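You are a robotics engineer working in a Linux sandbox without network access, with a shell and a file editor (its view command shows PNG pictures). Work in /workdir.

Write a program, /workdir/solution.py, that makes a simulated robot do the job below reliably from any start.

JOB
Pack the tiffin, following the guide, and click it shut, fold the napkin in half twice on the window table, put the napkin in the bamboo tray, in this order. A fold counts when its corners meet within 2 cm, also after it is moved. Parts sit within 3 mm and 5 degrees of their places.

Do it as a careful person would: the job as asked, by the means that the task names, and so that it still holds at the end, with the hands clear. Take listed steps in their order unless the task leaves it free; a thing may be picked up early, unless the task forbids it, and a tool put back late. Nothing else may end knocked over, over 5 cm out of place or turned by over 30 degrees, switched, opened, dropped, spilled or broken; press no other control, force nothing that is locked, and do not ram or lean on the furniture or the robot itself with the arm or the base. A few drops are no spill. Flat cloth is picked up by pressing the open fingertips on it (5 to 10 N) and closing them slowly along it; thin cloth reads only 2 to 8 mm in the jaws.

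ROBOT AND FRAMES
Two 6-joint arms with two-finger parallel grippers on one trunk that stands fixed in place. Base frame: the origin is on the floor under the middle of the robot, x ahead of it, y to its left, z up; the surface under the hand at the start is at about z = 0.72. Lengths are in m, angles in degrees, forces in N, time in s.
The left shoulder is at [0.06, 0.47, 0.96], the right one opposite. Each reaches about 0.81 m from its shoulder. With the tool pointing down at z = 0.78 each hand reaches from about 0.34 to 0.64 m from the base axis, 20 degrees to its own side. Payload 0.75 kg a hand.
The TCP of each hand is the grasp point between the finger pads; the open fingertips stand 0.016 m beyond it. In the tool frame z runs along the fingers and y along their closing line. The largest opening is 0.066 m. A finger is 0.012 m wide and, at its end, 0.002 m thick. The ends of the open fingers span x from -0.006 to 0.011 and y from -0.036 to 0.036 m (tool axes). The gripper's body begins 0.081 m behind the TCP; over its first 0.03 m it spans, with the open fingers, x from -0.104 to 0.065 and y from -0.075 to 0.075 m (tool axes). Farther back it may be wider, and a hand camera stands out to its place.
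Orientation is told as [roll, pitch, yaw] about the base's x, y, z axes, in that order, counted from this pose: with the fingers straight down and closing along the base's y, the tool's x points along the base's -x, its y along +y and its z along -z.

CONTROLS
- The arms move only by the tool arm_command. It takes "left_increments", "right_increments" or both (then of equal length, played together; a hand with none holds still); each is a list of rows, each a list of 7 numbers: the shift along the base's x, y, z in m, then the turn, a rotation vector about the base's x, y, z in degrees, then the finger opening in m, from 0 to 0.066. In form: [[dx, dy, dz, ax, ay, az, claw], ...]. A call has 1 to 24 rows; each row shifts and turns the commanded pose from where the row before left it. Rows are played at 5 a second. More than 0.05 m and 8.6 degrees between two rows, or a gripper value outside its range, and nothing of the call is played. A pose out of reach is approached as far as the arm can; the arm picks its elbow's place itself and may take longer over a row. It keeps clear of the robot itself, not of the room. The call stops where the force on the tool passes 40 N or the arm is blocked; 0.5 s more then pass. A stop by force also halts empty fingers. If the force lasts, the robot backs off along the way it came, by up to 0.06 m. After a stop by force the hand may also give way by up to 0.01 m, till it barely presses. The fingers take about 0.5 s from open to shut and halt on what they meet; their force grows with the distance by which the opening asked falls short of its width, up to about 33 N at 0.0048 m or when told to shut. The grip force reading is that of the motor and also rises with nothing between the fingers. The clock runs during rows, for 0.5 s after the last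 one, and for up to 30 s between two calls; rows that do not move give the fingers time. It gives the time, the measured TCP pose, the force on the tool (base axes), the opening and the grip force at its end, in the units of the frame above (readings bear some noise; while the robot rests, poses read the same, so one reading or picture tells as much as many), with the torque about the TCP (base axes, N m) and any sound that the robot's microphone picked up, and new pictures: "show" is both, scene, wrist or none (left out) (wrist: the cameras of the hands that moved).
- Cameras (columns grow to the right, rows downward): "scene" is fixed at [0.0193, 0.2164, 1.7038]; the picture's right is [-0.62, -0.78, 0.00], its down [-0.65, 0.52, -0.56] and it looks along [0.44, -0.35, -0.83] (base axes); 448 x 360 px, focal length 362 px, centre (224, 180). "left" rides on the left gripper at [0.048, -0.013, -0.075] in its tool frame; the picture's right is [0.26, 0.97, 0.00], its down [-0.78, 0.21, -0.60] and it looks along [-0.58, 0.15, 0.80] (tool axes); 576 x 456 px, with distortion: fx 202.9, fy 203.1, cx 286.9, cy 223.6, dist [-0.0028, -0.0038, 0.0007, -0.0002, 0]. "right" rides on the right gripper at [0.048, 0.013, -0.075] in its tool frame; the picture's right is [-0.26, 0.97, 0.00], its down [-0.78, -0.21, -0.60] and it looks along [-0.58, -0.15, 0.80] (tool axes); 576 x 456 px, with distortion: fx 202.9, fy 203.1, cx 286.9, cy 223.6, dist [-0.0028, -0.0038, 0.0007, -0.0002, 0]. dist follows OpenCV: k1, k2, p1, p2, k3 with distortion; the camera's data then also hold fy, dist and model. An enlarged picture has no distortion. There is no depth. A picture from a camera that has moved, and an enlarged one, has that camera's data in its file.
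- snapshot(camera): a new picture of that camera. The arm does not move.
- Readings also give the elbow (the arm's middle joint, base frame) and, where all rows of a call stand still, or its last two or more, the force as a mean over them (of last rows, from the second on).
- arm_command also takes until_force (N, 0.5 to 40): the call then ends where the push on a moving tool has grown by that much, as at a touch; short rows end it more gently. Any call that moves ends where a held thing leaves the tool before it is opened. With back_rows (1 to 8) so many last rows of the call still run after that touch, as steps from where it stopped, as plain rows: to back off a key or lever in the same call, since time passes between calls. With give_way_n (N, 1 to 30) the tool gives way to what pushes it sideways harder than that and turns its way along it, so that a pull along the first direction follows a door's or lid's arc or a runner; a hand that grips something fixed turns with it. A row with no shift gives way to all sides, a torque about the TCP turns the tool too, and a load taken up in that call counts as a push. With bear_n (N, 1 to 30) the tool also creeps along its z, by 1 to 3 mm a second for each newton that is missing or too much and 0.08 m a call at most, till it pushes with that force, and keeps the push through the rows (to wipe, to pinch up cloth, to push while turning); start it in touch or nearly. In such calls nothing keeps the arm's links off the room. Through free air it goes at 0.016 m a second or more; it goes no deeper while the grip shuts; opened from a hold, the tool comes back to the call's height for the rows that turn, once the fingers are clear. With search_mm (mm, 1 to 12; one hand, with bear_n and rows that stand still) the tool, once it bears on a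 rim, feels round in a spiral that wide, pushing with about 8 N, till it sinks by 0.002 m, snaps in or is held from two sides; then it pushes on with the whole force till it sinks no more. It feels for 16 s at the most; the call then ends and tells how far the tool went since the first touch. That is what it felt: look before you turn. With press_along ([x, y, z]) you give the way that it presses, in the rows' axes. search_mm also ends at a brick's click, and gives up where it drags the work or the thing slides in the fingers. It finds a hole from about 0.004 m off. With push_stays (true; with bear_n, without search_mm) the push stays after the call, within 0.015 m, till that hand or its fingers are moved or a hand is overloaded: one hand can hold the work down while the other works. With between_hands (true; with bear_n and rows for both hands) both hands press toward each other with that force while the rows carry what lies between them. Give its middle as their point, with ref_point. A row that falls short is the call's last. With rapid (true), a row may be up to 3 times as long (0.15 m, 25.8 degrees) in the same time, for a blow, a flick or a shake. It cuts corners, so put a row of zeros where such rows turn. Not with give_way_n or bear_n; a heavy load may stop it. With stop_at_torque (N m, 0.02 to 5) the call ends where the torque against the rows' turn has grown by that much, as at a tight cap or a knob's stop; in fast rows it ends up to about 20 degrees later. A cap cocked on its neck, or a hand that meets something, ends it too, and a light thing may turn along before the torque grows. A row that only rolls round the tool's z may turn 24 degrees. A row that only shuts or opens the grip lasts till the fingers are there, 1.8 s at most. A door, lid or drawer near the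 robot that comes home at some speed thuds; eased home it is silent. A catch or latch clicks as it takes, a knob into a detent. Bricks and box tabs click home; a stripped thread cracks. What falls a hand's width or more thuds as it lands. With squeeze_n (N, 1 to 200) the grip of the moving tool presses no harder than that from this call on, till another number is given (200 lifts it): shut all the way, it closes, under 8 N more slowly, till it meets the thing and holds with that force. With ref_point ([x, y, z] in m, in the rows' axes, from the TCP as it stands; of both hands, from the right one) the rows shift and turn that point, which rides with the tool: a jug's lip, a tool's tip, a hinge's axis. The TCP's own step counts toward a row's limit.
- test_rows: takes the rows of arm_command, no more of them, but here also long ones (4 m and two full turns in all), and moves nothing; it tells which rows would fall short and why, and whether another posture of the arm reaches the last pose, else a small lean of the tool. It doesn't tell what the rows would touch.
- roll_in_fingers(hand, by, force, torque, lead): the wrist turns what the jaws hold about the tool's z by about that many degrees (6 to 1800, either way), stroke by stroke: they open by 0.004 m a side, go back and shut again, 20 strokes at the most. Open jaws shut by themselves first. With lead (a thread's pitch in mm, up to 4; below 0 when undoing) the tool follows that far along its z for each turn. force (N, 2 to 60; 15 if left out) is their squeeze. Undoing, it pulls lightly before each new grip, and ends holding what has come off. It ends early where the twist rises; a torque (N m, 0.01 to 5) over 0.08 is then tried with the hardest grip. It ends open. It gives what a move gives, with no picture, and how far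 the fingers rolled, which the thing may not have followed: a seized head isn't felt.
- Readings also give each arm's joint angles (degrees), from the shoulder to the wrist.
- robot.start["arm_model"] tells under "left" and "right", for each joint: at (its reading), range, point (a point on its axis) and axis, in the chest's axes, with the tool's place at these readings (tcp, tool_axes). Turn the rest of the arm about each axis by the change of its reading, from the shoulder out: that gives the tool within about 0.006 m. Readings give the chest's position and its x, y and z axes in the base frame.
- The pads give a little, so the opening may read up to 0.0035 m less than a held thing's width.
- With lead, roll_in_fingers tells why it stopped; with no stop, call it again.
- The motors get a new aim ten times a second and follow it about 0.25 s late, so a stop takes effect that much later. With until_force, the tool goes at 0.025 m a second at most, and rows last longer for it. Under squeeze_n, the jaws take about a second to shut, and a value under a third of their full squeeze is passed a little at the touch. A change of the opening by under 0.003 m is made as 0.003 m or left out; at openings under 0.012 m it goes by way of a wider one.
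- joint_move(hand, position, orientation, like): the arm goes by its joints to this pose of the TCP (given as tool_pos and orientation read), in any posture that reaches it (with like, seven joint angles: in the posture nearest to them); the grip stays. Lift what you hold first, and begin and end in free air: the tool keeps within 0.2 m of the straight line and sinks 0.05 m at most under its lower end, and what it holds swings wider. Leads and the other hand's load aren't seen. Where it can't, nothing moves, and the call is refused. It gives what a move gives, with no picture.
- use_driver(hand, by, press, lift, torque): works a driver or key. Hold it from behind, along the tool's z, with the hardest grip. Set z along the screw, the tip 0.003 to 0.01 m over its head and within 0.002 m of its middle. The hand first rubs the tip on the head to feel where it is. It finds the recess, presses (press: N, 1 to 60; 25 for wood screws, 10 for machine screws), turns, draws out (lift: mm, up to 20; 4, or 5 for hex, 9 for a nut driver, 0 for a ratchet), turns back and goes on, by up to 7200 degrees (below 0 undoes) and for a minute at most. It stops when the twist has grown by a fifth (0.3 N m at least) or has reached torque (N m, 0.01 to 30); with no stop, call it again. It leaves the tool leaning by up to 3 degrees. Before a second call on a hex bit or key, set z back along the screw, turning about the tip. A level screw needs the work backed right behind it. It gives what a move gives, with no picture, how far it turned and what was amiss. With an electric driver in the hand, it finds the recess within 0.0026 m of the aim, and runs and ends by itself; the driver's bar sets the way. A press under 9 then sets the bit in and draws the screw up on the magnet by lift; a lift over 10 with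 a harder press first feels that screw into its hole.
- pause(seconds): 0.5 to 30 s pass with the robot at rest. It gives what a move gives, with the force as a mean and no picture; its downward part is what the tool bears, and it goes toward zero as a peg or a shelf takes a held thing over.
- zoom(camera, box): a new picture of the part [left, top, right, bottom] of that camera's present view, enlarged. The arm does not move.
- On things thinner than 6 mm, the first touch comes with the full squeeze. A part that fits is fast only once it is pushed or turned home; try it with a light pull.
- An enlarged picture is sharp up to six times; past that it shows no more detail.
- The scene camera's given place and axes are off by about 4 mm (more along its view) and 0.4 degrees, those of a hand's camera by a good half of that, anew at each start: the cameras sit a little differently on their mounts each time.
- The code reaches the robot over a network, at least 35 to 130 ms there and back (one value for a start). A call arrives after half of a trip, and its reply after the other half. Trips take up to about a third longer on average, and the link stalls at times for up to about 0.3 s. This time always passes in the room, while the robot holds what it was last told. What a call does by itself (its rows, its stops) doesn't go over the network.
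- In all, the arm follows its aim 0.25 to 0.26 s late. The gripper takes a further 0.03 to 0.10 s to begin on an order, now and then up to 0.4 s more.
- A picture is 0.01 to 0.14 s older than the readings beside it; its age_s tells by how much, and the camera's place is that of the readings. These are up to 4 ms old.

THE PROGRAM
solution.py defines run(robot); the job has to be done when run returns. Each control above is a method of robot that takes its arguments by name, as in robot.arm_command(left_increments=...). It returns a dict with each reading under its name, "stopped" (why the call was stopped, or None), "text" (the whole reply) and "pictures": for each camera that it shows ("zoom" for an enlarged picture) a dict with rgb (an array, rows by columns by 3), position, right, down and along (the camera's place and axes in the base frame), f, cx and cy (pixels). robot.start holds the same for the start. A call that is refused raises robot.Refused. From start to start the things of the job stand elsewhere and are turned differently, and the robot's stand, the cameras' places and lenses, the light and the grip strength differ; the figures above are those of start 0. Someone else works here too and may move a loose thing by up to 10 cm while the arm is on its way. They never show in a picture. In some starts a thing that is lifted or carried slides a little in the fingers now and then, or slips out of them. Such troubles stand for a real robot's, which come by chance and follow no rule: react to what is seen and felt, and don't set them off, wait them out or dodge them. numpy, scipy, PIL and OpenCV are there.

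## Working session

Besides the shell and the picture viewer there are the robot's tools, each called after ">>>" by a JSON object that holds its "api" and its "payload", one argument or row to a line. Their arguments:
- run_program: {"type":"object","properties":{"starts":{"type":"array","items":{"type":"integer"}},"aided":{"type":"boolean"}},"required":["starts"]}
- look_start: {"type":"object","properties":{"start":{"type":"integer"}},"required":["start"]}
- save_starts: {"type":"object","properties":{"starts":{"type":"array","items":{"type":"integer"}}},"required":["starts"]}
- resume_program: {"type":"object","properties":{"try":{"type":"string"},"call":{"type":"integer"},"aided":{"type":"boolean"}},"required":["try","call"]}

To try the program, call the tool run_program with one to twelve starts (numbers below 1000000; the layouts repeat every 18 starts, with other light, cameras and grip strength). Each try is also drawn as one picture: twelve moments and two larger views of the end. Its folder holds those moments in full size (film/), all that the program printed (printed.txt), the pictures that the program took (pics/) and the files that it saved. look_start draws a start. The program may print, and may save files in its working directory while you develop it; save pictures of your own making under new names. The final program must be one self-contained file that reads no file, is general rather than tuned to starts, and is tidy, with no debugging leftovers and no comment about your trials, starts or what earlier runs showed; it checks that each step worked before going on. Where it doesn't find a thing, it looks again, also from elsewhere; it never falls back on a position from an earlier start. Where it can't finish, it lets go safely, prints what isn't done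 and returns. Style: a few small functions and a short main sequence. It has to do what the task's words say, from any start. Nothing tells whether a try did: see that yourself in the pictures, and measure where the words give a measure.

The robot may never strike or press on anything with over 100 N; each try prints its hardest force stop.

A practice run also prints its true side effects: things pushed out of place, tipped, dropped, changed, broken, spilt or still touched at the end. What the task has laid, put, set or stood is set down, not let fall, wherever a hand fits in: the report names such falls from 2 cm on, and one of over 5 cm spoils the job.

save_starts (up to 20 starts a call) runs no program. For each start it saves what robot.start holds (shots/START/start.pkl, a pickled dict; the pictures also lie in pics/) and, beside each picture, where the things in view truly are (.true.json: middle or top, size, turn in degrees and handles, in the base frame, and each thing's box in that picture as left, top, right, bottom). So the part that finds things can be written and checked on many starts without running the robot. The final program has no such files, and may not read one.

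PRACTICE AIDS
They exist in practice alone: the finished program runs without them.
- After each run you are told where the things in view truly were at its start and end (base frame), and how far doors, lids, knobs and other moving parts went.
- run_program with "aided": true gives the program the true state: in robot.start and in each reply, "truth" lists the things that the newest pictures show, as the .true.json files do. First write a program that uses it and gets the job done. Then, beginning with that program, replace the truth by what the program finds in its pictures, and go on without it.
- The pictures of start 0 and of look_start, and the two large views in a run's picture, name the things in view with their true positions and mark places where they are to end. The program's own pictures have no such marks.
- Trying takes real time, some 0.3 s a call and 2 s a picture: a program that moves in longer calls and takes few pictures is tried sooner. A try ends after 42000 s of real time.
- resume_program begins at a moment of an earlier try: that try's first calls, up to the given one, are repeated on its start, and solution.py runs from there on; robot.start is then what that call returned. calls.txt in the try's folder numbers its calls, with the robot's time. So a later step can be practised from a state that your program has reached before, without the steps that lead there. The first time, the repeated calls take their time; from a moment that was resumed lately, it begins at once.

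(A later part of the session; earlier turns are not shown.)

```bash
cd /workdir && cat src/30_view.py src/40_calib.py
```

```text
# ---------------------------------------------------------------- pictures

# One finger in tool axes, y counted outward from the jaw's face: its outline, and the
# three straight edges that the hand camera sees against the room.
FINGER_PARTS = ([(0.009, 0, 0.016), (-0.001, 0, 0.016), (0.009, 0.002, 0.016),
                 (-0.023, 0.004, -0.055), (0.019, 0.003, -0.036), (0.019, 0.021, -0.036)],
                [(0.026, 0.003, -0.041), (0.026, 0.028, -0.041), (-0.021, 0.004, -0.05), (0.026, 0.006, -0.06),
                 (0.026, 0.028, -0.06), (-0.018, 0.005, -0.078), (0.018, 0.028, -0.074)])
FINGER_EDGES = np.array([[(-0.0011, -0.0006, 0.0144), (-0.0209, 0.0045, -0.0447)],
                         [(0.0087, -0.0003, 0.0153), (-0.0005, -0.0007, 0.0144)],
                         [(0.0083, 0.0018, 0.0155), (0.0170, 0.0168, -0.0247)]])


def finger_points(points, side, width):
    return (np.asarray(points) + [0, width / 2, 0]) * [1, side, 1]


class View:
    """A picture without distortion, and the true place of its camera."""

    def __init__(self, picture, arm=None):
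        self.f, self.middle = picture["f"], np.array([picture["cx"], picture["cy"]]) - 0.5
        rgb = np.asarray(picture["rgb"], np.float32)
        if picture.get("dist") is not None:
            lens = [np.array([[self.f, 0, self.middle[0]], [0, fy, self.middle[1]], [0, 0, 1]])
                    for fy in (picture.get("fy", self.f), self.f)]
            rgb = cv2.undistort(rgb, lens[0], np.array(picture["dist"], float), None, lens[1])
        self.rgb = cv2.GaussianBlur(rgb, (0, 0), 0.7)
        self.pos = np.array(picture["position"], float)
        self.rot = Rotation.from_matrix(np.transpose([picture[k] for k in ("right", "down", "along")])).as_matrix()
        self.free = np.zeros(rgb.shape[:2], np.float32)
        self.free[3:-3, 3:-3] = 1
        self.layers = np.dstack([self.tints(), 0.5 * self.warmth(), 0.25 * np.log(self.light() + 20)])
        self.arm = arm
        if arm:
            self.q, self.width = arm.q, arm.width
            pos, rot, _ = arm.forward(self.q)
            self.seat = (self.pos - pos) @ rot, rot.T @ self.rot
            self.place(arm.offsets, arm.mount)
            for side in (-1, 1):
                for part in FINGER_PARTS:
                    self.hide(self.from_tool(finger_points(part, side, self.width)), self.f / 50)

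    def place(self, offsets, mount):
        self.tcp, self.tool, _ = self.arm.forward(self.q + offsets)
        self.pos = self.tcp + self.tool @ (self.seat[0] + mount[:3])
        self.rot = self.tool @ turn(mount[3:]) @ self.seat[1]

    def from_tool(self, points):
        return self.tcp + points @ self.tool.T

    def project(self, points):
        local = (points - self.pos) @ self.rot
        return self.f * local[..., :2] / np.maximum(local[..., 2:], 1e-3) + self.middle

    def ground(self, pixels, z):
        """Where the rays of these pixels meet the level z."""
        flat = (np.asarray(pixels) - self.middle) / self.f
        rays = np.concatenate([flat, np.ones_like(flat[..., :1])], -1) @ self.rot.T
        return self.pos + rays * (z - self.pos[2]) / np.minimum(rays[..., 2:], -1e-3)

    def hide(self, points, margin=0):
        """Mark what lies behind the hull of these points as not seen."""
        hull = cv2.convexHull(np.int32(np.clip(self.project(points), -3000, 3000)))
        cv2.fillConvexPoly(self.free, hull, 0)
        cv2.polylines(self.free, [hull], True, 0, 1 + int(2 * margin))

    def light(self):
        return self.rgb.mean(2)

    def warmth(self):
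        """From about -0.3 (the board) over 0 (steel) and 0.4 (wood) to 0.7 (a laddoo)."""
        return (self.rgb[..., 0] - self.rgb[..., 2]) / (self.rgb[..., 0] + self.rgb[..., 2] + 10)

    def tints(self):
        """Red against blue and green against both, in units of the light around."""
        red, green, blue = np.moveaxis(self.rgb, 2, 0)
        around = cv2.blur(self.light(), (31, 31)) + 30
        return np.dstack([(red - blue) / around, (2 * green - red - blue) / around])


def look(arm):
    """A new view from a hand's camera."""
    return View(arm.robot.snapshot(camera=arm.side)["pictures"][arm.side], arm)


def overview(robot, centre, half):
    """An enlarged view from the scene camera of what lies this near to a point."""
    scene = View(robot.start["pictures"]["scene"])
    pixels = scene.project(centre + half * np.array([heading(a) for a in np.arange(8) * np.pi / 4]))
    size = scene.rgb.shape[1::-1]
    box = [*np.clip(pixels.min(0), 0, size), *np.clip(pixels.max(0), 0, size)]
    return View(robot.zoom(camera="scene", box=[float(side) for side in box])["pictures"]["zoom"])


def sample(image, pixels):
    """An image's values at pixels of any shape; zero outside it."""
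    if image.ndim == 3:
        return np.stack([sample(image[..., k], pixels) for k in range(image.shape[2])], -1)
    return map_coordinates(image, [pixels[..., 1], pixels[..., 0]], order=1)


def normals(pixels, inside):
    """Unit normals of a convex outline in a picture, pointing away from a pixel inside."""
    along = np.gradient(pixels, axis=0)
    across = unit(along[:, ::-1] * [1, -1] + 1e-9)
    return across * np.sign(((pixels - inside) * across).sum(1, keepdims=True))


def find_edges(image, pixels, outward, reach, least):
    """The steepest step within reach of each pixel along its normal, and whether it is clear.

    A grey image has to rise outward. In a view's layers any change counts, but growing light less.
    """
    steps = np.arange(-reach - 1.5, reach + 1.6, 0.5)
    profile = sample(image, pixels[:, None] + outward[:, None] * steps[:, None])
    rise = profile[:, 4:] - profile[:, :-4]
    if rise.ndim == 3:
        rise[..., -1] = np.minimum(rise[..., -1], 0.4 * rise[..., -1])
        rise = np.linalg.norm(rise, axis=2)
    best, rows = rise[:, 1:-1].argmax(1) + 1, np.arange(len(pixels))
    before, peak, after = rise[rows, best - 1], rise[rows, best], rise[rows, best + 1]
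    shift = steps[best + 2] + 0.25 * (after - before) / np.maximum(2 * peak - before - after, 1e-6)
    clear = (peak > least) & (peak >= np.maximum(before, after))
    return pixels + outward * np.where(clear, shift, 0)[:, None], clear


def finger_marks(view, reach):
    """Points on the fingers' edges in tool axes, the pixels that show them, and their normals."""
    points, found, across, light = [], [], [], view.light()
    for side in (-1, 1):
        inside = view.project(view.from_tool(finger_points((0.002, 0.003, -0.005), side, view.width)))
        for (a, b), count in zip(FINGER_EDGES, (10, 4, 10)):
            edge = finger_points(a + (b - a) * np.linspace(0.2, 0.8, count)[:, None], side, view.width)
            pixels = view.project(view.from_tool(edge))
            outward = normals(pixels, inside)
            pixels, clear = find_edges(np.sqrt(light), pixels, outward, reach, 1.0)
            points.append(edge[clear]), found.append(pixels[clear]), across.append(outward[clear])
    return np.vstack(points), np.vstack(found), np.vstack(across)


# ---------------------------------------------------------------- calibration

class Plan:
    """A grid on the table; pictures are laid on it as seen from above."""

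    def __init__(self, centre, half, cell):
        half = np.broadcast_to(half, 2)
        self.cell = cell
        self.xy = np.stack(np.meshgrid(*[c + np.arange(-h, h, cell) for c, h in zip(centre, half)], indexing="ij"), -1)

    def lay(self, view, image, z):
        """An image on this grid at level z, and where the view really sees it."""
        pixels = np.float32(view.project(np.dstack([self.xy, np.broadcast_to(z, self.xy.shape[:2])])))
        return [cv2.remap(np.float32(layer), pixels, None, cv2.INTER_LINEAR) for layer in (image, view.free)]

    def stencil(self, half, yaw=0.0):
        """Coordinates along and across a heading, on a patch of this grid."""
        steps = np.arange(-int(half / self.cell), int(half / self.cell) + 1) * self.cell
        x, y = np.meshgrid(steps, steps, indexing="ij")
        return x * np.cos(yaw) + y * np.sin(yaw), y * np.cos(yaw) - x * np.sin(yaw)

    def best(self, score):
        index = np.unravel_index(score.argmax(), score.shape)
        return self.xy[index], float(score[index])


def mean_under(image, shape):
    return cv2.filter2D(np.float32(image), -1, np.float32(shape / np.abs(shape).sum()), borderType=cv2.BORDER_CONSTANT)


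def find_board(view):
    """The board's x, y and turn, to a centimetre or so, or None."""
    plan, found = Plan((0.5, -0.3), (0.45, 0.8), 0.005), []
    warmth, seen = plan.lay(view, view.warmth(), BOARD_Z)
    blue = seen * (warmth < -0.12)
    for yaw in np.radians(np.arange(-30, 31, 2)):
        along, across = plan.stencil(0.4, yaw)
        beyond = np.maximum(np.abs(along) - BOARD_HALF[0], np.abs(across) - BOARD_HALF[1])
        score = mean_under(blue - 0.2 * seen * (warmth > 0.1), beyond < 0) - mean_under(blue, (beyond > 0) & (beyond < 0.04))
        xy, value = plan.best(score)
        found.append((value, *xy, yaw))
    return np.array(max(found)[1:]) if max(found)[0] > 0.1 else None


def on_board(board, points):
    return points @ turn(board[2] * UP).T + at(board, 0)


def board_marks(view, board, reach):
    """Points on the board's outline in its own axes, the pixels that show them, and their normals."""
    points, found, across = [], [], []
    warmth, tint, inside = view.warmth(), view.tints()[..., 0], view.project(at(board, BOARD_Z))
    camera = (view.pos - at(board, 0)) @ turn(board[2] * UP)
    for axis, side in ((0, -1), (0, 1), (1, -1), (1, 1)):
        along = np.arange(0.01 - BOARD_HALF[1 - axis], BOARD_HALF[1 - axis], 0.008)
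        edge = np.full((len(along), 3), TABLE_Z if side * camera[axis] > BOARD_HALF[axis] else BOARD_Z)
        edge[:, axis], edge[:, 1 - axis] = side * BOARD_HALF[axis], along
        pixels = view.project(on_board(board, edge))
        outward = normals(pixels, inside)
        pixels, clear = find_edges(np.clip(warmth, -0.15, 0.15) if reach > 8 else tint, pixels, outward, reach, 0.1)
        for step in (-5, -3, 3, 5):
            beside = pixels + step * outward
            clear &= (np.sign(step) * sample(warmth, beside) > 0.04) & (sample(view.free, beside) > 0.5)
        points.append(edge[clear]), found.append(pixels[clear]), across.append(outward[clear])
    return np.vstack(points), np.vstack(found), np.vstack(across)


def disc(radius):
    return cv2.getStructuringElement(cv2.MORPH_ELLIPSE, (2 * int(radius) + 1,) * 2)


def check_marks(view):
    """The pixels of the middles of the napkin's red checks."""
    plan = Plan((0.42, 0.1), 0.27, 0.001)
    rgb, seen = plan.lay(view, view.rgb, TABLE_Z)
    tone = cv2.GaussianBlur((rgb @ [1, -2, 1]) / (rgb.sum(2) + 20), (0, 0), 4)
    clear = cv2.erode(np.uint8(seen > 0.5), disc(11), borderValue=0) > 0
    i, j = np.nonzero(clear & (tone == cv2.dilate(tone, disc(10))) & (tone > np.maximum(0.08, cv2.erode(tone, disc(16)) + 0.06)))
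    sides = np.array([[tone[i + 2, j], tone[i, j + 2]], [tone[i - 2, j], tone[i, j - 2]]])
    points = np.c_[plan.xy[i, j] + 0.001 * ((sides[0] - sides[1]) / (2 * tone[i, j] - sides.sum(0))).T, np.full(len(i), TABLE_Z)]
    return view.project(points[np.linalg.norm(points - view.pos, axis=1) < 2 * (view.pos[2] - TABLE_Z)])


def calibrate(views, board, reaches=(30, 20, 12, 6, 3, 3)):
    """Fit the arms' joint offsets, their cameras' mounts and the board's place to these views.

    They show the board's edges and the fingers; some also show the same checks of the napkin.
    """
    arms = list(dict.fromkeys(view.arm for view in views))
    spread = np.r_[0.02, 0.02, 0.05, np.tile(np.r_[np.radians([1.5, 1.5, 1.5, 3, 3, 3]), [0.002] * 6], len(arms))]
    x = np.r_[board, *[np.r_[arm.offsets, arm.mount] for arm in arms]]
    first, readings = np.r_[board, np.zeros(len(x) - 3)], [view.arm.forward(view.q)[0] for view in views]

    def place(x):
        for arm, values in zip(arms, x[3:].reshape(-1, 2, 6)):
            arm.offsets, arm.mount = values
        for view in views:
            view.place(view.arm.offsets, view.arm.mount)
        return np.vstack([view.ground(pixels, TABLE_Z + 0.001)[:, :2] for view, pixels in zip(views, checks)])

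    def misfit(x):
        spots = place(x)
        misses = [(spots[pairs[:, 0]] - spots[pairs[:, 1]]).ravel() / 0.005]
        for view, (rim, fingers) in zip(views, marks):
            for points, (_, pixels, outward) in ((on_board(x[:3], rim[0]), rim), (view.from_tool(fingers[0]), fingers)):
                misses.append(((view.project(points) - pixels) * outward).sum(1))
        miss, strays = np.concatenate(misses), np.ravel([view.tcp for view in views]) - np.ravel(readings)
        return np.r_[(x - first) / spread, strays / 0.006, miss / (1 + (8 * miss / reach) ** 2) ** 0.25]

    for reach in reaches:
        checks = [check_marks(view) if reach < 8 and len(arms) > 1 else np.zeros((0, 2)) for view in views]
        pairs = cKDTree(place(x)).query_pairs(0.012, output_type="ndarray")
        marks = [(board_marks(view, x[:3], reach), finger_marks(view, min(reach, 12))) for view in views]
        x = least_squares(misfit, x, x_scale=spread, max_nfev=12).x
    return x[:3], sum(len(rim[0]) for rim, _ in marks), float(np.median(np.abs(misfit(x))))
```

```bash
cd /workdir && cat src/70_napkin.py && cat a.py
```

```text
# ---------------------------------------------------------------- the napkin

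NAPKIN = 0.26
PINCH, RIDGE, INSET, SLACK = 0.04, 0.018, 0.03, 0.002
PRESS = dict(bear_n=9, press_along=[0, 0, -1])


class Cloth:
    """Where some views show the napkin, on a plan round a point."""

    def __init__(self, views, centre, half=0.16, z=TABLE_Z + 0.002):
        self.plan = Plan(centre[:2], half, 0.001)
        votes = sum(self.vote(view, z) for view in views)
        mask = cv2.morphologyEx(np.uint8(votes > 0), cv2.MORPH_OPEN, disc(2))
        self.mask = cv2.morphologyEx(mask, cv2.MORPH_CLOSE, disc(4)) > 0
        self.points = self.plan.xy[self.mask]
        rim = self.mask & (cv2.dilate(np.uint8((votes < 0) & ~self.mask), disc(1)) > 0)
        slope = np.stack(np.gradient(cv2.GaussianBlur(np.float32(self.mask), (0, 0), 3)), -1)
        self.rim, self.outward = self.plan.xy[rim], -unit(slope[rim] + 1e-9)

    def vote(self, view, z):
        """Above 0 for cloth (red checks, and what is not as yellow as wood beside them), below 0 for none."""
        rgb, seen = self.plan.lay(view, view.rgb, z)
        red, green, blue = np.moveaxis(rgb, 2, 0)
        total = rgb.sum(2) + 20
        seen = (seen > 0.5) & (total > 0.3 * np.percentile(total, 95))
        yellow = (green - blue) / total
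        checks = cv2.erode(np.uint8(seen & ((red - 2 * green + blue) / total > 0.1)), disc(2))
        if checks.sum() < 50:
            return -1.0 * seen
        near = cv2.dilate(checks, disc(26)) > 0
        pale = np.median(yellow[seen & (cv2.morphologyEx(checks, cv2.MORPH_CLOSE, disc(14)) > 0)])
        wood = np.float32(seen & (yellow > pale + 0.025))
        around = cv2.blur(yellow * wood, (61, 61)) / (cv2.blur(wood, (61, 61)) + 1e-6)
        cloth = near & (yellow < pale + np.maximum(0.025, 0.5 * (around - pale)))
        return seen * np.where(cloth | (checks > 0), 1.0, -0.9)

    def corner(self, guess, u, v, within=0.05):
        """The corner near a guess whose edges run inward along u and v; or None."""
        axes = np.array([u[:2], v[:2]])
        local = (self.points - guess[:2]) @ axes.T
        local = local[np.abs(local).max(1) < within]
        if len(local) < 300:
            return None
        rim, spot = (self.rim - guess[:2]) @ axes.T, local[local.sum(1).argmin()]
        for reach in (0.03, 0.012):
            for k in (0, 1):
                along = rim[:, 1 - k] - spot[1 - k]
                on = (self.outward @ axes[k] < -0.8) & (np.abs(rim[:, k] - spot[k]) < reach) & (along > -0.01) & (along < 0.04)
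                if on.sum() < 8:
                    return None
                nearest = np.argsort(along[on])[:22]
                spot[k] = np.median(rim[on, k][nearest])
        return at(guess[:2] + spot @ axes, TABLE_Z)

    def edge(self, point, inward, within=0.03):
        """Where the outermost layer begins, on a finger's way inward through a point."""
        offset = self.points - point[:2]
        along, across = offset @ inward[:2], offset @ np.cross(UP, inward)[:2]
        along = along[(np.abs(across) < 0.008) & (np.abs(along) < within)]
        return point + inward * np.percentile(along, 1) if len(along) > 50 else point

    def box(self):
        """The middle, the two sides and the turn (within 45 degrees) of the rectangle round it."""
        middle, sides, degrees = cv2.minAreaRect(np.float32(self.points))
        quarters = round(degrees / 90)
        return at(middle, TABLE_Z), np.array(sides[::-1] if quarters % 2 else sides), np.radians(degrees - 90 * quarters)


def survey(arm, guess):
    """The napkin's middle, its two sides and its turn, from two views of one hand."""
    arm.opening = OPEN
    for _ in range(3):
        views, side = [], np.sign(arm.shoulder[1])
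        for yaw in (0.0, -side * np.pi / 2):
            spot = arm.shoulder + limited(at(guess - 0.03 * heading(yaw) - arm.shoulder, 0), 0.56)
            arm.move(*arm.reaching(at(spot, TABLE_Z + 0.22), hand_pose(yaw)))
            views.append(look(arm))
        box = Cloth(views, guess, 0.33).box()
        DEBUG("survey", box)
        if gap(box[0], guess) < 0.08:
            break
        guess = box[0]
    return box


def slide_napkin(arm, middle, shift):
    """Press the open fingertips on the napkin and draw it along the table."""
    arm.opening = OPEN
    pos, rot = arm.reaching(middle + 0.08 * unit(shift) + 0.012 * UP, hand_pose(wrap(bearing(shift), np.pi)))
    arm.move(pos + 0.06 * UP, rot)
    arm.move(pos, rot, within=0.004)
    count = int(np.linalg.norm(shift) / 0.008) + 1
    play({arm: [[0] * 6 + [OPEN]] * 8 + [[*shift / count, 0, 0, 0, OPEN]] * count}, bear_n=6, press_along=[0, 0, -1])
    DEBUG("slid")
    settle({arm: (arm.pos + 0.08 * UP, arm.rot)}, 0.01)


def levelling(arm):
    """The row that turns a hand about its fingertips till both stand equally high."""
    line = arm.rot[:, 1]
    spin = np.cross(line, at(line, 0))
    return [*np.cross(arm.rot @ TIP, spin), *np.degrees(spin), arm.opening]


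def press_on(poses):
    """Set the open fingertips on the cloth at these poses, both pressing alike."""
    creep = {arm: 0.004 * unit(at(pos - arm.shoulder, 0)) for arm, (pos, _) in poses.items()}
    for height in (0.035, 0.014):
        settle({arm: (pos - creep[arm] + height * UP, rot) for arm, (pos, rot) in poses.items()}, height / 8)
    play({arm: [[*-creep[arm] / 9, 0, 0, 0, arm.opening]] * 9 for arm in poses}, **PRESS)
    play({arm: [levelling(arm)] + [[0] * 6 + [arm.opening]] * 2 for arm in poses}, **PRESS)
    DEBUG("pressed", poses)


def stroke(arms, widths):
    """Move the pressed fingertips through these openings."""
    play({arm: [[0] * 6 + [width] for width in widths] for arm in arms}, **PRESS)
    for arm in arms:
        arm.opening = widths[-1]


def pinch_layer(poses):
    """Pinch up a single layer."""
    press_on(poses)
    stroke(poses, [*np.linspace(0.036, 0.012, 7), 0, 0, 0])
    for _ in range(3):
        halted = [arm for arm in poses if arm.width > 0.004]
        if halted:
            stroke(halted, (0.026, 0.026, 0, 0, 0))
    DEBUG("shut", poses)


def pinch_layers(arm, pose, rise=0.006):
    """Push several layers up into a ridge, ease off the table, and take the ridge by its faces."""
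    press_on({arm: pose})
    level = arm.pos[2]
    stroke([arm], [*np.linspace(arm.opening, RIDGE, 11)[1:], RIDGE])
    play({arm: [[0, 0, 0.012, 0, 0, 0, RIDGE]]})
    for _ in range(16):
        if arm.pos[2] > level + rise - 0.0015:
            break
        play({arm: [[0, 0, 0.003, 0, 0, 0, RIDGE]]})
    DEBUG("closed", arm.pos[2] - level)
    arm.grip(0.0, 2)
    DEBUG("shut", [arm])


def carry(holds, ahead, places, step=0.02):
    """Take what the hands hold through places, each a point for its middle and a turn; give the last poses.

    holds gives each hand's fingertips and orientation for the middle at the origin and no turn. A hand
    that has to lean for its reach does so about the held crease, which lies across the bearing `ahead`.
    """
    ways = {arm: [] for arm in holds}
    for point, spin in places:
        for arm, (tip, rot) in holds.items():
            tip, toward = point + turn(spin * UP) @ tip, ahead + spin
            toward += np.pi * (heading(toward) @ (tip - arm.shoulder) < 0)
            ways[arm].append(arm.reaching(tip, turn(spin * UP) @ rot, toward))
    sweep(ways, step)
    return {arm: way[-1] for arm, way in ways.items()}


def drape(holds, ahead, end, toward, run, length=0.108, loop=0.02):
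    """Lift pinched cloth till it hangs, brush it along toward a bearing, lay it flat up to `end` and let go."""
    start, spin = at(np.mean([arm.tip for arm in holds], 0), TABLE_Z), wrap(toward - ahead)
    begin, high = end - run * heading(toward), (length + 0.035) * UP

    def along(*places):
        return [(end + way * heading(toward) + height * UP, spin) for way, height in places]

    settle(carry(holds, ahead, [(start + 0.03 * UP, 0)]), 0.003)
    DEBUG("lifted", holds)
    carry(holds, ahead, [(start + (begin - start) * k + high, spin * k) for k in (0, 0.25, 0.5, 0.75, 1, 1, 1)])
    DEBUG("hang", toward)
    slope = along((0.02 - run, length - 0.003), (-0.1, length - 0.022), (-0.03, 0.028), (0, 0.014))
    settle(carry(holds, ahead, slope, 0.012), 0.004)
    DEBUG("down", toward)
    for arm in holds:
        arm.opening = 0.02
    play({arm: [[0] * 6 + [w] for w in (0.012, 0.02)] for arm in holds})
    carry(holds, ahead, along((loop, 0.035), (loop + 0.005, 0.1)), 0.01)
    DEBUG("left", toward)


def edge_middle(cloth, guess, inward, length=NAPKIN):
    """The middle of a whole side of the napkin, between its two corners."""
    along = np.cross(UP, inward)
    corners = [cloth.corner(guess + sign * along * length / 2, inward, -sign * along) for sign in (1, -1)]
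    if any(corner is None for corner in corners):
        raise Trouble("a corner of the napkin is not in sight")
    return cloth.edge(np.mean(corners, 0), inward)


def first_fold(left, right, box, end):
    """Pinch both ends of the middle line, let the halves hang together, and draw them toward the robot."""
    (middle, sides, angle), inward = box, {left: box[2] - np.pi / 2, right: box[2] + np.pi / 2}
    rots = {arm: hand_pose(yaw, 0.21, yaw) for arm, yaw in inward.items()}
    spots = {arm: middle - heading(yaw) * sides[1] / 2 for arm, yaw in inward.items()}
    left.opening = right.opening = PINCH
    for height in (0.2, 0.11):
        settle({arm: arm.reaching(spots[arm] + height * UP, rots[arm], yaw) for arm, yaw in inward.items()}, height / 8)
    spots = {arm: edge_middle(Cloth([look(arm)], spots[arm], 0.2), spots[arm], heading(yaw)) + INSET * heading(yaw)
             for arm, yaw in inward.items()}
    poses = {arm: arm.reaching(spots[arm], rots[arm], yaw) for arm, yaw in inward.items()}
    pinch_layer(poses)
    half = unit(at(left.tip - right.tip, 0)) * (gap(*spots.values()) - SLACK) / 2
    drape({left: (half, poses[left][1]), right: (-half, poses[right][1])}, bearing(half) + np.pi / 2, end, np.radians(188), 0.17)


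def second_fold(arm, box, end):
    """Pinch the doubled napkin near the middle of its open side, let its ends hang together, and draw them out flat."""
    middle, sides, angle = box
    arm.opening, inward = WIDE, -heading(angle)
    guess = middle - inward * sides[0] / 2
    arm.move(*arm.reaching(guess + 0.01 * inward + 0.13 * UP, hand_pose(angle), angle))
    spot = edge_middle(Cloth([look(arm)], guess, 0.2), guess, inward) + DEPTH * inward
    DEBUG("aim", spot, box[0])
    pose = arm.reaching(spot, hand_pose(angle), angle)
    pinch_layers(arm, pose)
    drape({arm: (np.zeros(3), pose[1])}, angle + np.pi / 2, end, np.pi / 2, 0.15, loop=0.025)
from off import *
import off,glob
off.DEBUG=lambda *a:None
def stripes(view,point,across,span,PER=.028):
    a,b=np.meshgrid(np.arange(*span,.001),np.arange(-.03,.03,.001),indexing='ij')
    px=view.project(point+a[...,None]*across+b[...,None]*np.cross(UP,across)); rgb,seen=sample(view.rgb,px),sample(view.free,px)>.5
    tone=(rgb@[1,-2,1])/(rgb.sum(2)+20); w=2*np.pi/PER*np.array([a[seen],b[seen]])
    A=np.c_[np.sin(w).T,np.cos(w).T,np.ones(seen.sum())]; x=np.linalg.lstsq(A,tone[seen],rcond=None)[0]
    return np.arctan2(x[2],x[0])*PER/2/np.pi,np.hypot(x[0],x[2]),np.uint8(rgb*(.5+.5*seen[...,None]))
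ims=[]
for f in sorted(glob.glob('runs/042_*/state.pkl')+glob.glob('runs/054_*/state.pkl')):
    n=int(f.split('start')[1].split('/')[0]); d=load(f,n); k=0
    for v in d.views:
        if v.tag not in('pressed','shut'): continue
        k+=1
        if k>4: break
        o=[o for o in v.truth if o['name']=='napkin']
        if not o: continue
        c=np.array([mine(d,p) for p in o[0]['own_corners']]); tip=at(v.from_tool(TIP),.721); y=unit(at(v.tool[:,1],0)); y*=np.sign(y[0])
        kk=np.argsort(np.linalg.norm(c-tip,axis=1))[:2]; e=np.sort((c[kk]-tip)@y)
        if v.tag=='pressed': r=stripes(v,tip,y,(-.042,.042)); print(f[5:17],v.arm.side[0],'pressed off %.1f'%(-e.mean()*1e3),'phase %.1f amp %.2f'%(r[0]*1e3,r[1]))
        else:
            r=[stripes(v,tip,y,s) for s in((-.068,-.012),(.012,.068))]; print('      ',v.arm.side[0],'shut',(e*1e3).round(),['%.1f %.2f'%(q[0]*1e3,q[1]) for q in r])
        if len(ims)<16: ims.append(cv2.resize(stripes(v,tip,y,(-.07,.07))[2].transpose(1,0,2),None,fx=2.5,fy=2.5))
cv2.imwrite('v/a.png',np.vstack([np.hstack(ims[i:i+4]) for i in range(0,16,4)])[...,::-1])
```

```bash
cd /workdir && cat src/50_things.py src/55_survey.py
```

```text
# ---------------------------------------------------------------- things

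def ring(radius, z=0.0, count=72):
    angles = np.linspace(0, 2 * np.pi, count, endpoint=False)
    return np.c_[radius * np.cos(angles), radius * np.sin(angles), np.full(count, z)]


TIN_RADIUS, LADDOO_RADIUS, TRAY_HALF = 0.056, 0.0185, 0.095
FLOOR, NESTING = 0.003, 0.005                  # a tin's floor over its foot; how deep it sits in the one below
ROTI = np.vstack([ring(0.0125, end, 36)[:, [2, 0, 1]] * [1, 1, 0.82] for end in (-0.033, 0.033)])
LADDOO = np.vstack([ring(LADDOO_RADIUS * np.cos(a), LADDOO_RADIUS * np.sin(a), 40) for a in np.linspace(-1.1, 1.5, 20)])
TRAY = ring(0.01, 0, 30) + np.sign(ring(0.01, 0, 30).round(9)) * (TRAY_HALF - 0.01)
WALL, SPOT = ring(TIN_RADIUS, -0.018), ring(0.005, 0, 6)

# body: points whose hull is the outline; height: of their origin over the foot; top: over the origin;
# core and radius: the plan, as half the sides of a rectangle and a margin round it;
# skin: points that show its colour; hue: red less green, and green less blue, as shares of the light.
Shape = namedtuple("Shape", "count body height top core radius skin hue")
SHAPES = {
    "tray": Shape(1, TRAY, 0.020, 0, (0.085, 0.085), 0.01, ring(0.05, -0.016, 12), (0.06, 0.12)),
    "yellow tin": Shape(1, ring(TIN_RADIUS), 0.046, 0, (0, 0), TIN_RADIUS, WALL, (0.11, 0.18)),
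    "red tin": Shape(1, ring(TIN_RADIUS), 0.046, 0, (0, 0), TIN_RADIUS, WALL, (0.34, 0)),
    "green tin": Shape(1, ring(TIN_RADIUS), 0.052, 0, (0, 0), TIN_RADIUS, WALL, (-0.21, 0.1)),
    "lid": Shape(1, ring(TIN_RADIUS), 0.009, 0.022, (0, 0), TIN_RADIUS, ring(0.035, 0.002, 12), (0.01, 0.01)),
    "roti": Shape(3, ROTI, 0.010, 0.010, (0.029, 0.008), 0.004, SPOT, (0.04, 0.085)),
    "laddoo": Shape(4, LADDOO, 0.0168, 0.014, (0, 0), LADDOO_RADIUS, SPOT, (0.12, 0.19)),
}
RESTING = np.array([0.02, 0.02, 0.0007, 0.002, 0.002, 0.5])      # how far a first guess may be off


class Thing:
    def __init__(self, kind, pos, yaw=0.0):
        self.kind, self.pos, self.rot = kind, np.array(pos, float), turn(yaw * UP)
        self.shape, self.body, self.support = SHAPES[kind], SHAPES[kind].body, 0.0
        self.small, self.tries = self.shape.count > 1, 0

    @property
    def yaw(self):
        return bearing(self.rot[:, 0])

    def distance(self, points):
        """How far points lie outside it, or outside the column below it."""
        local = (points - self.pos) @ turn(self.yaw * UP)
        beside = np.linalg.norm(np.maximum(np.abs(local[..., :2]) - self.shape.core, 0), axis=-1) - self.shape.radius
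        above = local[..., 2] - self.shape.top
        return np.where((beside > 0) & (above > 0), np.hypot(beside, above), np.maximum(beside, above))

    def points(self):
        return self.pos + self.body @ self.rot.T

    def outline(self, view, count=60):
        """Points spread evenly along its outline in a view: in its own axes, as pixels, their normals."""
        pixels = view.project(self.points())
        hull = cv2.convexHull(np.float32(pixels), returnPoints=False)[:, 0]
        hull = np.r_[hull, hull[0]]
        length = np.r_[0, np.cumsum(np.linalg.norm(np.diff(pixels[hull], axis=0), axis=1))]
        marks = (np.arange(count) + 0.5) / count * length[-1]
        own = np.transpose([np.interp(marks, length, axis) for axis in self.body[hull].T])
        pixels = view.project(self.pos + own @ self.rot.T)
        return own, pixels, normals(pixels, view.project(self.pos))

    def marks(self, view, reach):
        """Its outline's points with a clear edge in reach; and how many are in sight at all."""
        own, pixels, outward = self.outline(view)
        seen = sample(view.free, pixels) > 0.5
        found, clear = find_edges(view.layers, pixels, outward, reach, 0.12)
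        clear &= seen & (sample(view.free, found) > 0.5)
        return own[clear], found[clear], outward[clear], seen.sum()

    def fit(self, views, spread=RESTING, axes=np.eye(3), reach=0.006):
        """Move it onto the edges in these views; support tells what share of its outline they bear out."""
        pos, rot, x = self.pos, self.rot, np.zeros(6)

        def misses(x):
            self.pos, self.rot = pos + axes @ x[:3], turn(axes @ x[3:]) @ rot
            return np.concatenate([((view.project(self.pos + own @ self.rot.T) - found) * outward).sum(1)
                                   for view, (own, found, outward, _) in zip(views, marks)])

        def misfit(x):
            miss = misses(x)
            return np.r_[miss / np.sqrt(1 + (miss / softness) ** 2), 0.7 * x / spread]

        scales = [view.f / np.linalg.norm(view.pos - pos) for view in views]
        for share in (1, 0.6, 0.3, 0.15, 0.15):
            marks = [self.marks(view, max(2.5, share * reach * scale)) for view, scale in zip(views, scales)]
            softness = max(0.8, share * reach * np.mean(scales) / 2)
            x = least_squares(misfit, x, x_scale=spread, max_nfev=8).x
        borne = np.abs(misses(x)) < max(1.0, 0.0008 * np.mean(scales))
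        self.support = borne.sum() / max(25, sum(mark[3] for mark in marks))
        if self.small and borne.any():                               # one straight edge alone proves nothing
            self.support *= 1 - (unit(np.vstack([mark[0] for mark in marks])[borne] / self.body.max(0)).mean(0)[:2] ** 2).sum()
        return self

    def stain(self, views):
        """How far its colour in these views is from that of its kind."""
        colours, skin = [], self.pos + self.shape.skin
        for view in views:
            pixels, seen = view.project(skin), True
            if self.shape.skin is WALL:
                seen = (unit(view.pos - skin) * unit(WALL * [1, 1, 0])).sum(1) > 0.3
            colours.append(sample(view.rgb, pixels)[seen & (sample(view.free, pixels) > 0.5)])
        colours = np.vstack(colours)
        hues = -np.diff(colours) / (colours.sum(1, keepdims=True) + 20)
        return np.linalg.norm(np.median(hues, 0) - self.shape.hue) if len(hues) > 4 else 0.08


def edge_field(views, plan, levels):
    """The edges that views show on a plan, as complex numbers: their strength, and twice their bearing."""
    total, weights = 0, 0.1
    for view in views:
        layers, seen = plan.lay(view, view.layers, levels)
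        slope = (np.gradient(layers, axis=0) + 1j * np.gradient(layers, axis=1))
        steep = (view.pos[2] - levels) ** 2 / ((view.pos[2] - levels) ** 2 + ((plan.xy - view.pos[:2]) ** 2).sum(2))
        weight = cv2.erode(seen, disc(2)) * steep ** 2
        total, weights = total + weight * (slope ** 2).sum(2) / ((np.abs(slope) ** 2).sum(2) + 0.04 ** 2), weights + weight
    return total / weights


def candidates(kind, views, plan, floor, most):
    """Things of a kind at the places and turns where the views' edges suit its plan best."""
    shape, scores = SHAPES[kind], []
    field = edge_field(views, plan, floor + shape.height)
    yaws = np.radians({"roti": np.arange(0, 180, 10), "tray": np.arange(-45, 45, 3)}.get(kind, [0]))
    for yaw in yaws:
        local = plan.stencil(np.hypot(*shape.core) + shape.radius + 0.004, yaw)
        along, across = (np.sign(axis) * np.maximum(np.abs(axis) - half, 0) for axis, half in zip(local, shape.core))
        band = np.abs(np.hypot(along, across) - shape.radius) < 0.0017
        twice = 2 * (np.arctan2(across, along) + yaw)
        scores.append(mean_under(field.real, band * np.cos(twice)) + mean_under(field.imag, band * np.sin(twice)))
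    score, turns = np.max(scores, 0), np.argmax(scores, 0)
    peaks = np.argwhere((score == cv2.dilate(score, disc(5))) & (score > 0.15))
    peaks = sorted(map(tuple, peaks), key=lambda peak: -score[peak])[:most]
    return [Thing(kind, at(plan.xy[peak], floor[peak] + shape.height), yaws[turns[peak]]) for peak in peaks]


class Bench:
    """The board and the things on and round it, as last seen; of the stack, only its top and what lies in that."""
    HOLLOW = ("tray", "red tin", "green tin")

    def __init__(self, arm, board):
        self.arm, self.board, self.things, self.hold = arm, board, [], None

    def all(self, kind):
        return [thing for thing in self.things if thing.kind == kind]

    def contents(self, tin):
        return [thing for thing in self.things if thing.small and not tin.small and gap(thing.pos, tin.pos) < 0.05]

    def floor(self, xy, small=False):
        """The height on which a thing would stand at these points; a small one may lie in the tray or a tin."""
        local = (xy - self.board[:2]) @ turn(self.board[2] * UP)[:2, :2]
        level = np.where((np.abs(local) < BOARD_HALF).all(-1), BOARD_Z, TABLE_Z)
        for thing in self.things:
            if small and thing.kind in self.HOLLOW:
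                inside = thing.distance(np.concatenate([xy, 0 * xy[..., :1]], -1)) < -0.012
                level = np.maximum(level, inside * (thing.pos[2] - thing.shape.height + FLOOR))
        return level

    def overlap(self, thing, other):
        if thing.small and other.kind in self.HOLLOW:
            return False
        return other.distance(at(thing.pos, 0)) < min(thing.shape.radius + thing.shape.core[1], TIN_RADIUS) - 0.008

    def search(self, kind, views, centre, half, others, level=None):
        """The things of a kind that these views show near a point, apart from the others; the surest first."""
        plan, shape, found, kept = Plan(centre[:2], half, 0.002), SHAPES[kind], [], []
        floor = self.floor(plan.xy, shape.count > 1) if level is None else np.full(plan.xy.shape[:2], level)
        for thing in candidates(kind, views, plan, floor, 6 + 6 * shape.count):
            if thing.stain(views) < 0.13:
                near = [view for view in views if gap(view.pos, thing.pos) < 1.7 * (view.pos[2] - thing.pos[2])]
                found.append((thing.fit(near or views).support - 3 * max(0, thing.stain(views) - 0.04), thing))
        DEBUG("search", kind, found)
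        for merit, thing in sorted(found, key=lambda entry: -entry[0]):
            if merit > (0.45 if thing.small else 0.2) and not any(self.overlap(thing, other) for other in others + kept):
                kept.append(thing)
        return kept

    def seek(self, thing, views, half):
        """The likeliest sighting of a thing near where it was, or None."""
        others = [other for other in self.things if gap(other.pos, thing.pos) > (0 if thing.small else 0.05)]
        foot = thing.pos[2] - thing.shape.height
        found = self.search(thing.kind, views, thing.pos, half, others, foot if foot > BOARD_Z + 0.02 and not thing.small else None)
        return found[0] if found else None

    def update(self, thing, sighting):
        for food in self.contents(thing):
            food.pos = food.pos + at(sighting.pos - thing.pos, 0)
        thing.pos, thing.rot, thing.support = sighting.pos, turn(sighting.yaw * UP), sighting.support

    def confirm(self, thing, view):
        """Find a thing again in a close view, where it was or near there; tell whether it is seen."""
        guesses = [thing.pos]
        if thing.small and thing.pos[2] < BOARD_Z + 0.03:
            levels = set(self.floor(thing.pos[:2] + ring(0.02, 0, 8)[:, :2], True))
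            guesses = [view.ground(view.project(thing.pos), level + thing.shape.height) for level in levels]
        sightings = [Thing(thing.kind, pos, thing.yaw).fit([view], reach=reach) for pos in guesses for reach in (0.003, 0.008)]
        if max(sighting.support for sighting in sightings) < 0.65:
            sightings += [other for other in [self.seek(thing, [view], 0.14)] if other and other.support > 0.7]
        best = max(sightings, key=lambda sighting: sighting.support)
        DEBUG("confirm", thing, best)
        wedged = thing.kind == "roti" and thing.pos[2] > BOARD_Z + 0.03 and best.stain([view]) < 0.045   # its sides hardly show
        seen = best.support > (0.12 if wedged else 0.35)
        if seen:
            self.update(thing, best)
        return seen

# Per view: its place from the board's middle, its height, the hand's turn and lean in degrees, the opening.
BOARD_VIEWS = [(0.02, 0.17, 0.98, 0, -15, 0.066), (0.02, -0.12, 0.98, 0, -15, 0.04), (-0.03, -0.12, 0.93, -70, 0, 0.066),
               (-0.03, -0.02, 0.93, -100, 0, 0.04), (-0.05, 0.05, 0.93, 80, 0, 0.066), (0.02, 0.2, 0.92, 20, 0, 0.04)]
MORE_VIEWS = [(0.08, 0.3, 0.94, 30, 10, 0.066), (0.0, 0.3, 0.94, -40, 0, 0.066), (0.1, 0.05, 0.94, 0, 0, 0.066),
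              (-0.08, 0.05, 0.94, 0, 0, 0.066), (0.03, -0.25, 0.94, -20, 0, 0.066)]


def survey_board(arm, board, places=BOARD_VIEWS):
    views = []
    for x, y, z, yaw, lean, arm.opening in places:
        rot = hand_pose(*np.radians([yaw, lean, yaw]))
        arm.move(*arm.reaching(at(board[:2] + [x, y], z) + rot @ TIP, rot))
        views.append(look(arm))
    return views


def take_stock(arm):
    """Find the board, calibrate the arm on it, and find all things there; give also the views."""
    board = find_board(View(arm.robot.snapshot(camera="scene")["pictures"]["scene"]))
    views = survey_board(arm, board)
    bench = Bench(arm, calibrate(views, board)[0])
    for places in ([], MORE_VIEWS):
        more, bench.things = survey_board(arm, bench.board, places), []
        for kind, shape in SHAPES.items():
            bench.things += bench.search(kind, views + more, bench.board[:2] + [0.02, 0.05], (0.29, 0.45), bench.things)[:shape.count]
        missing = [kind for kind, shape in SHAPES.items() if len(bench.all(kind)) < shape.count]
        if not missing:
            return bench, views
    raise Trouble(f"not all is to be found: {', '.join(missing)}")
```

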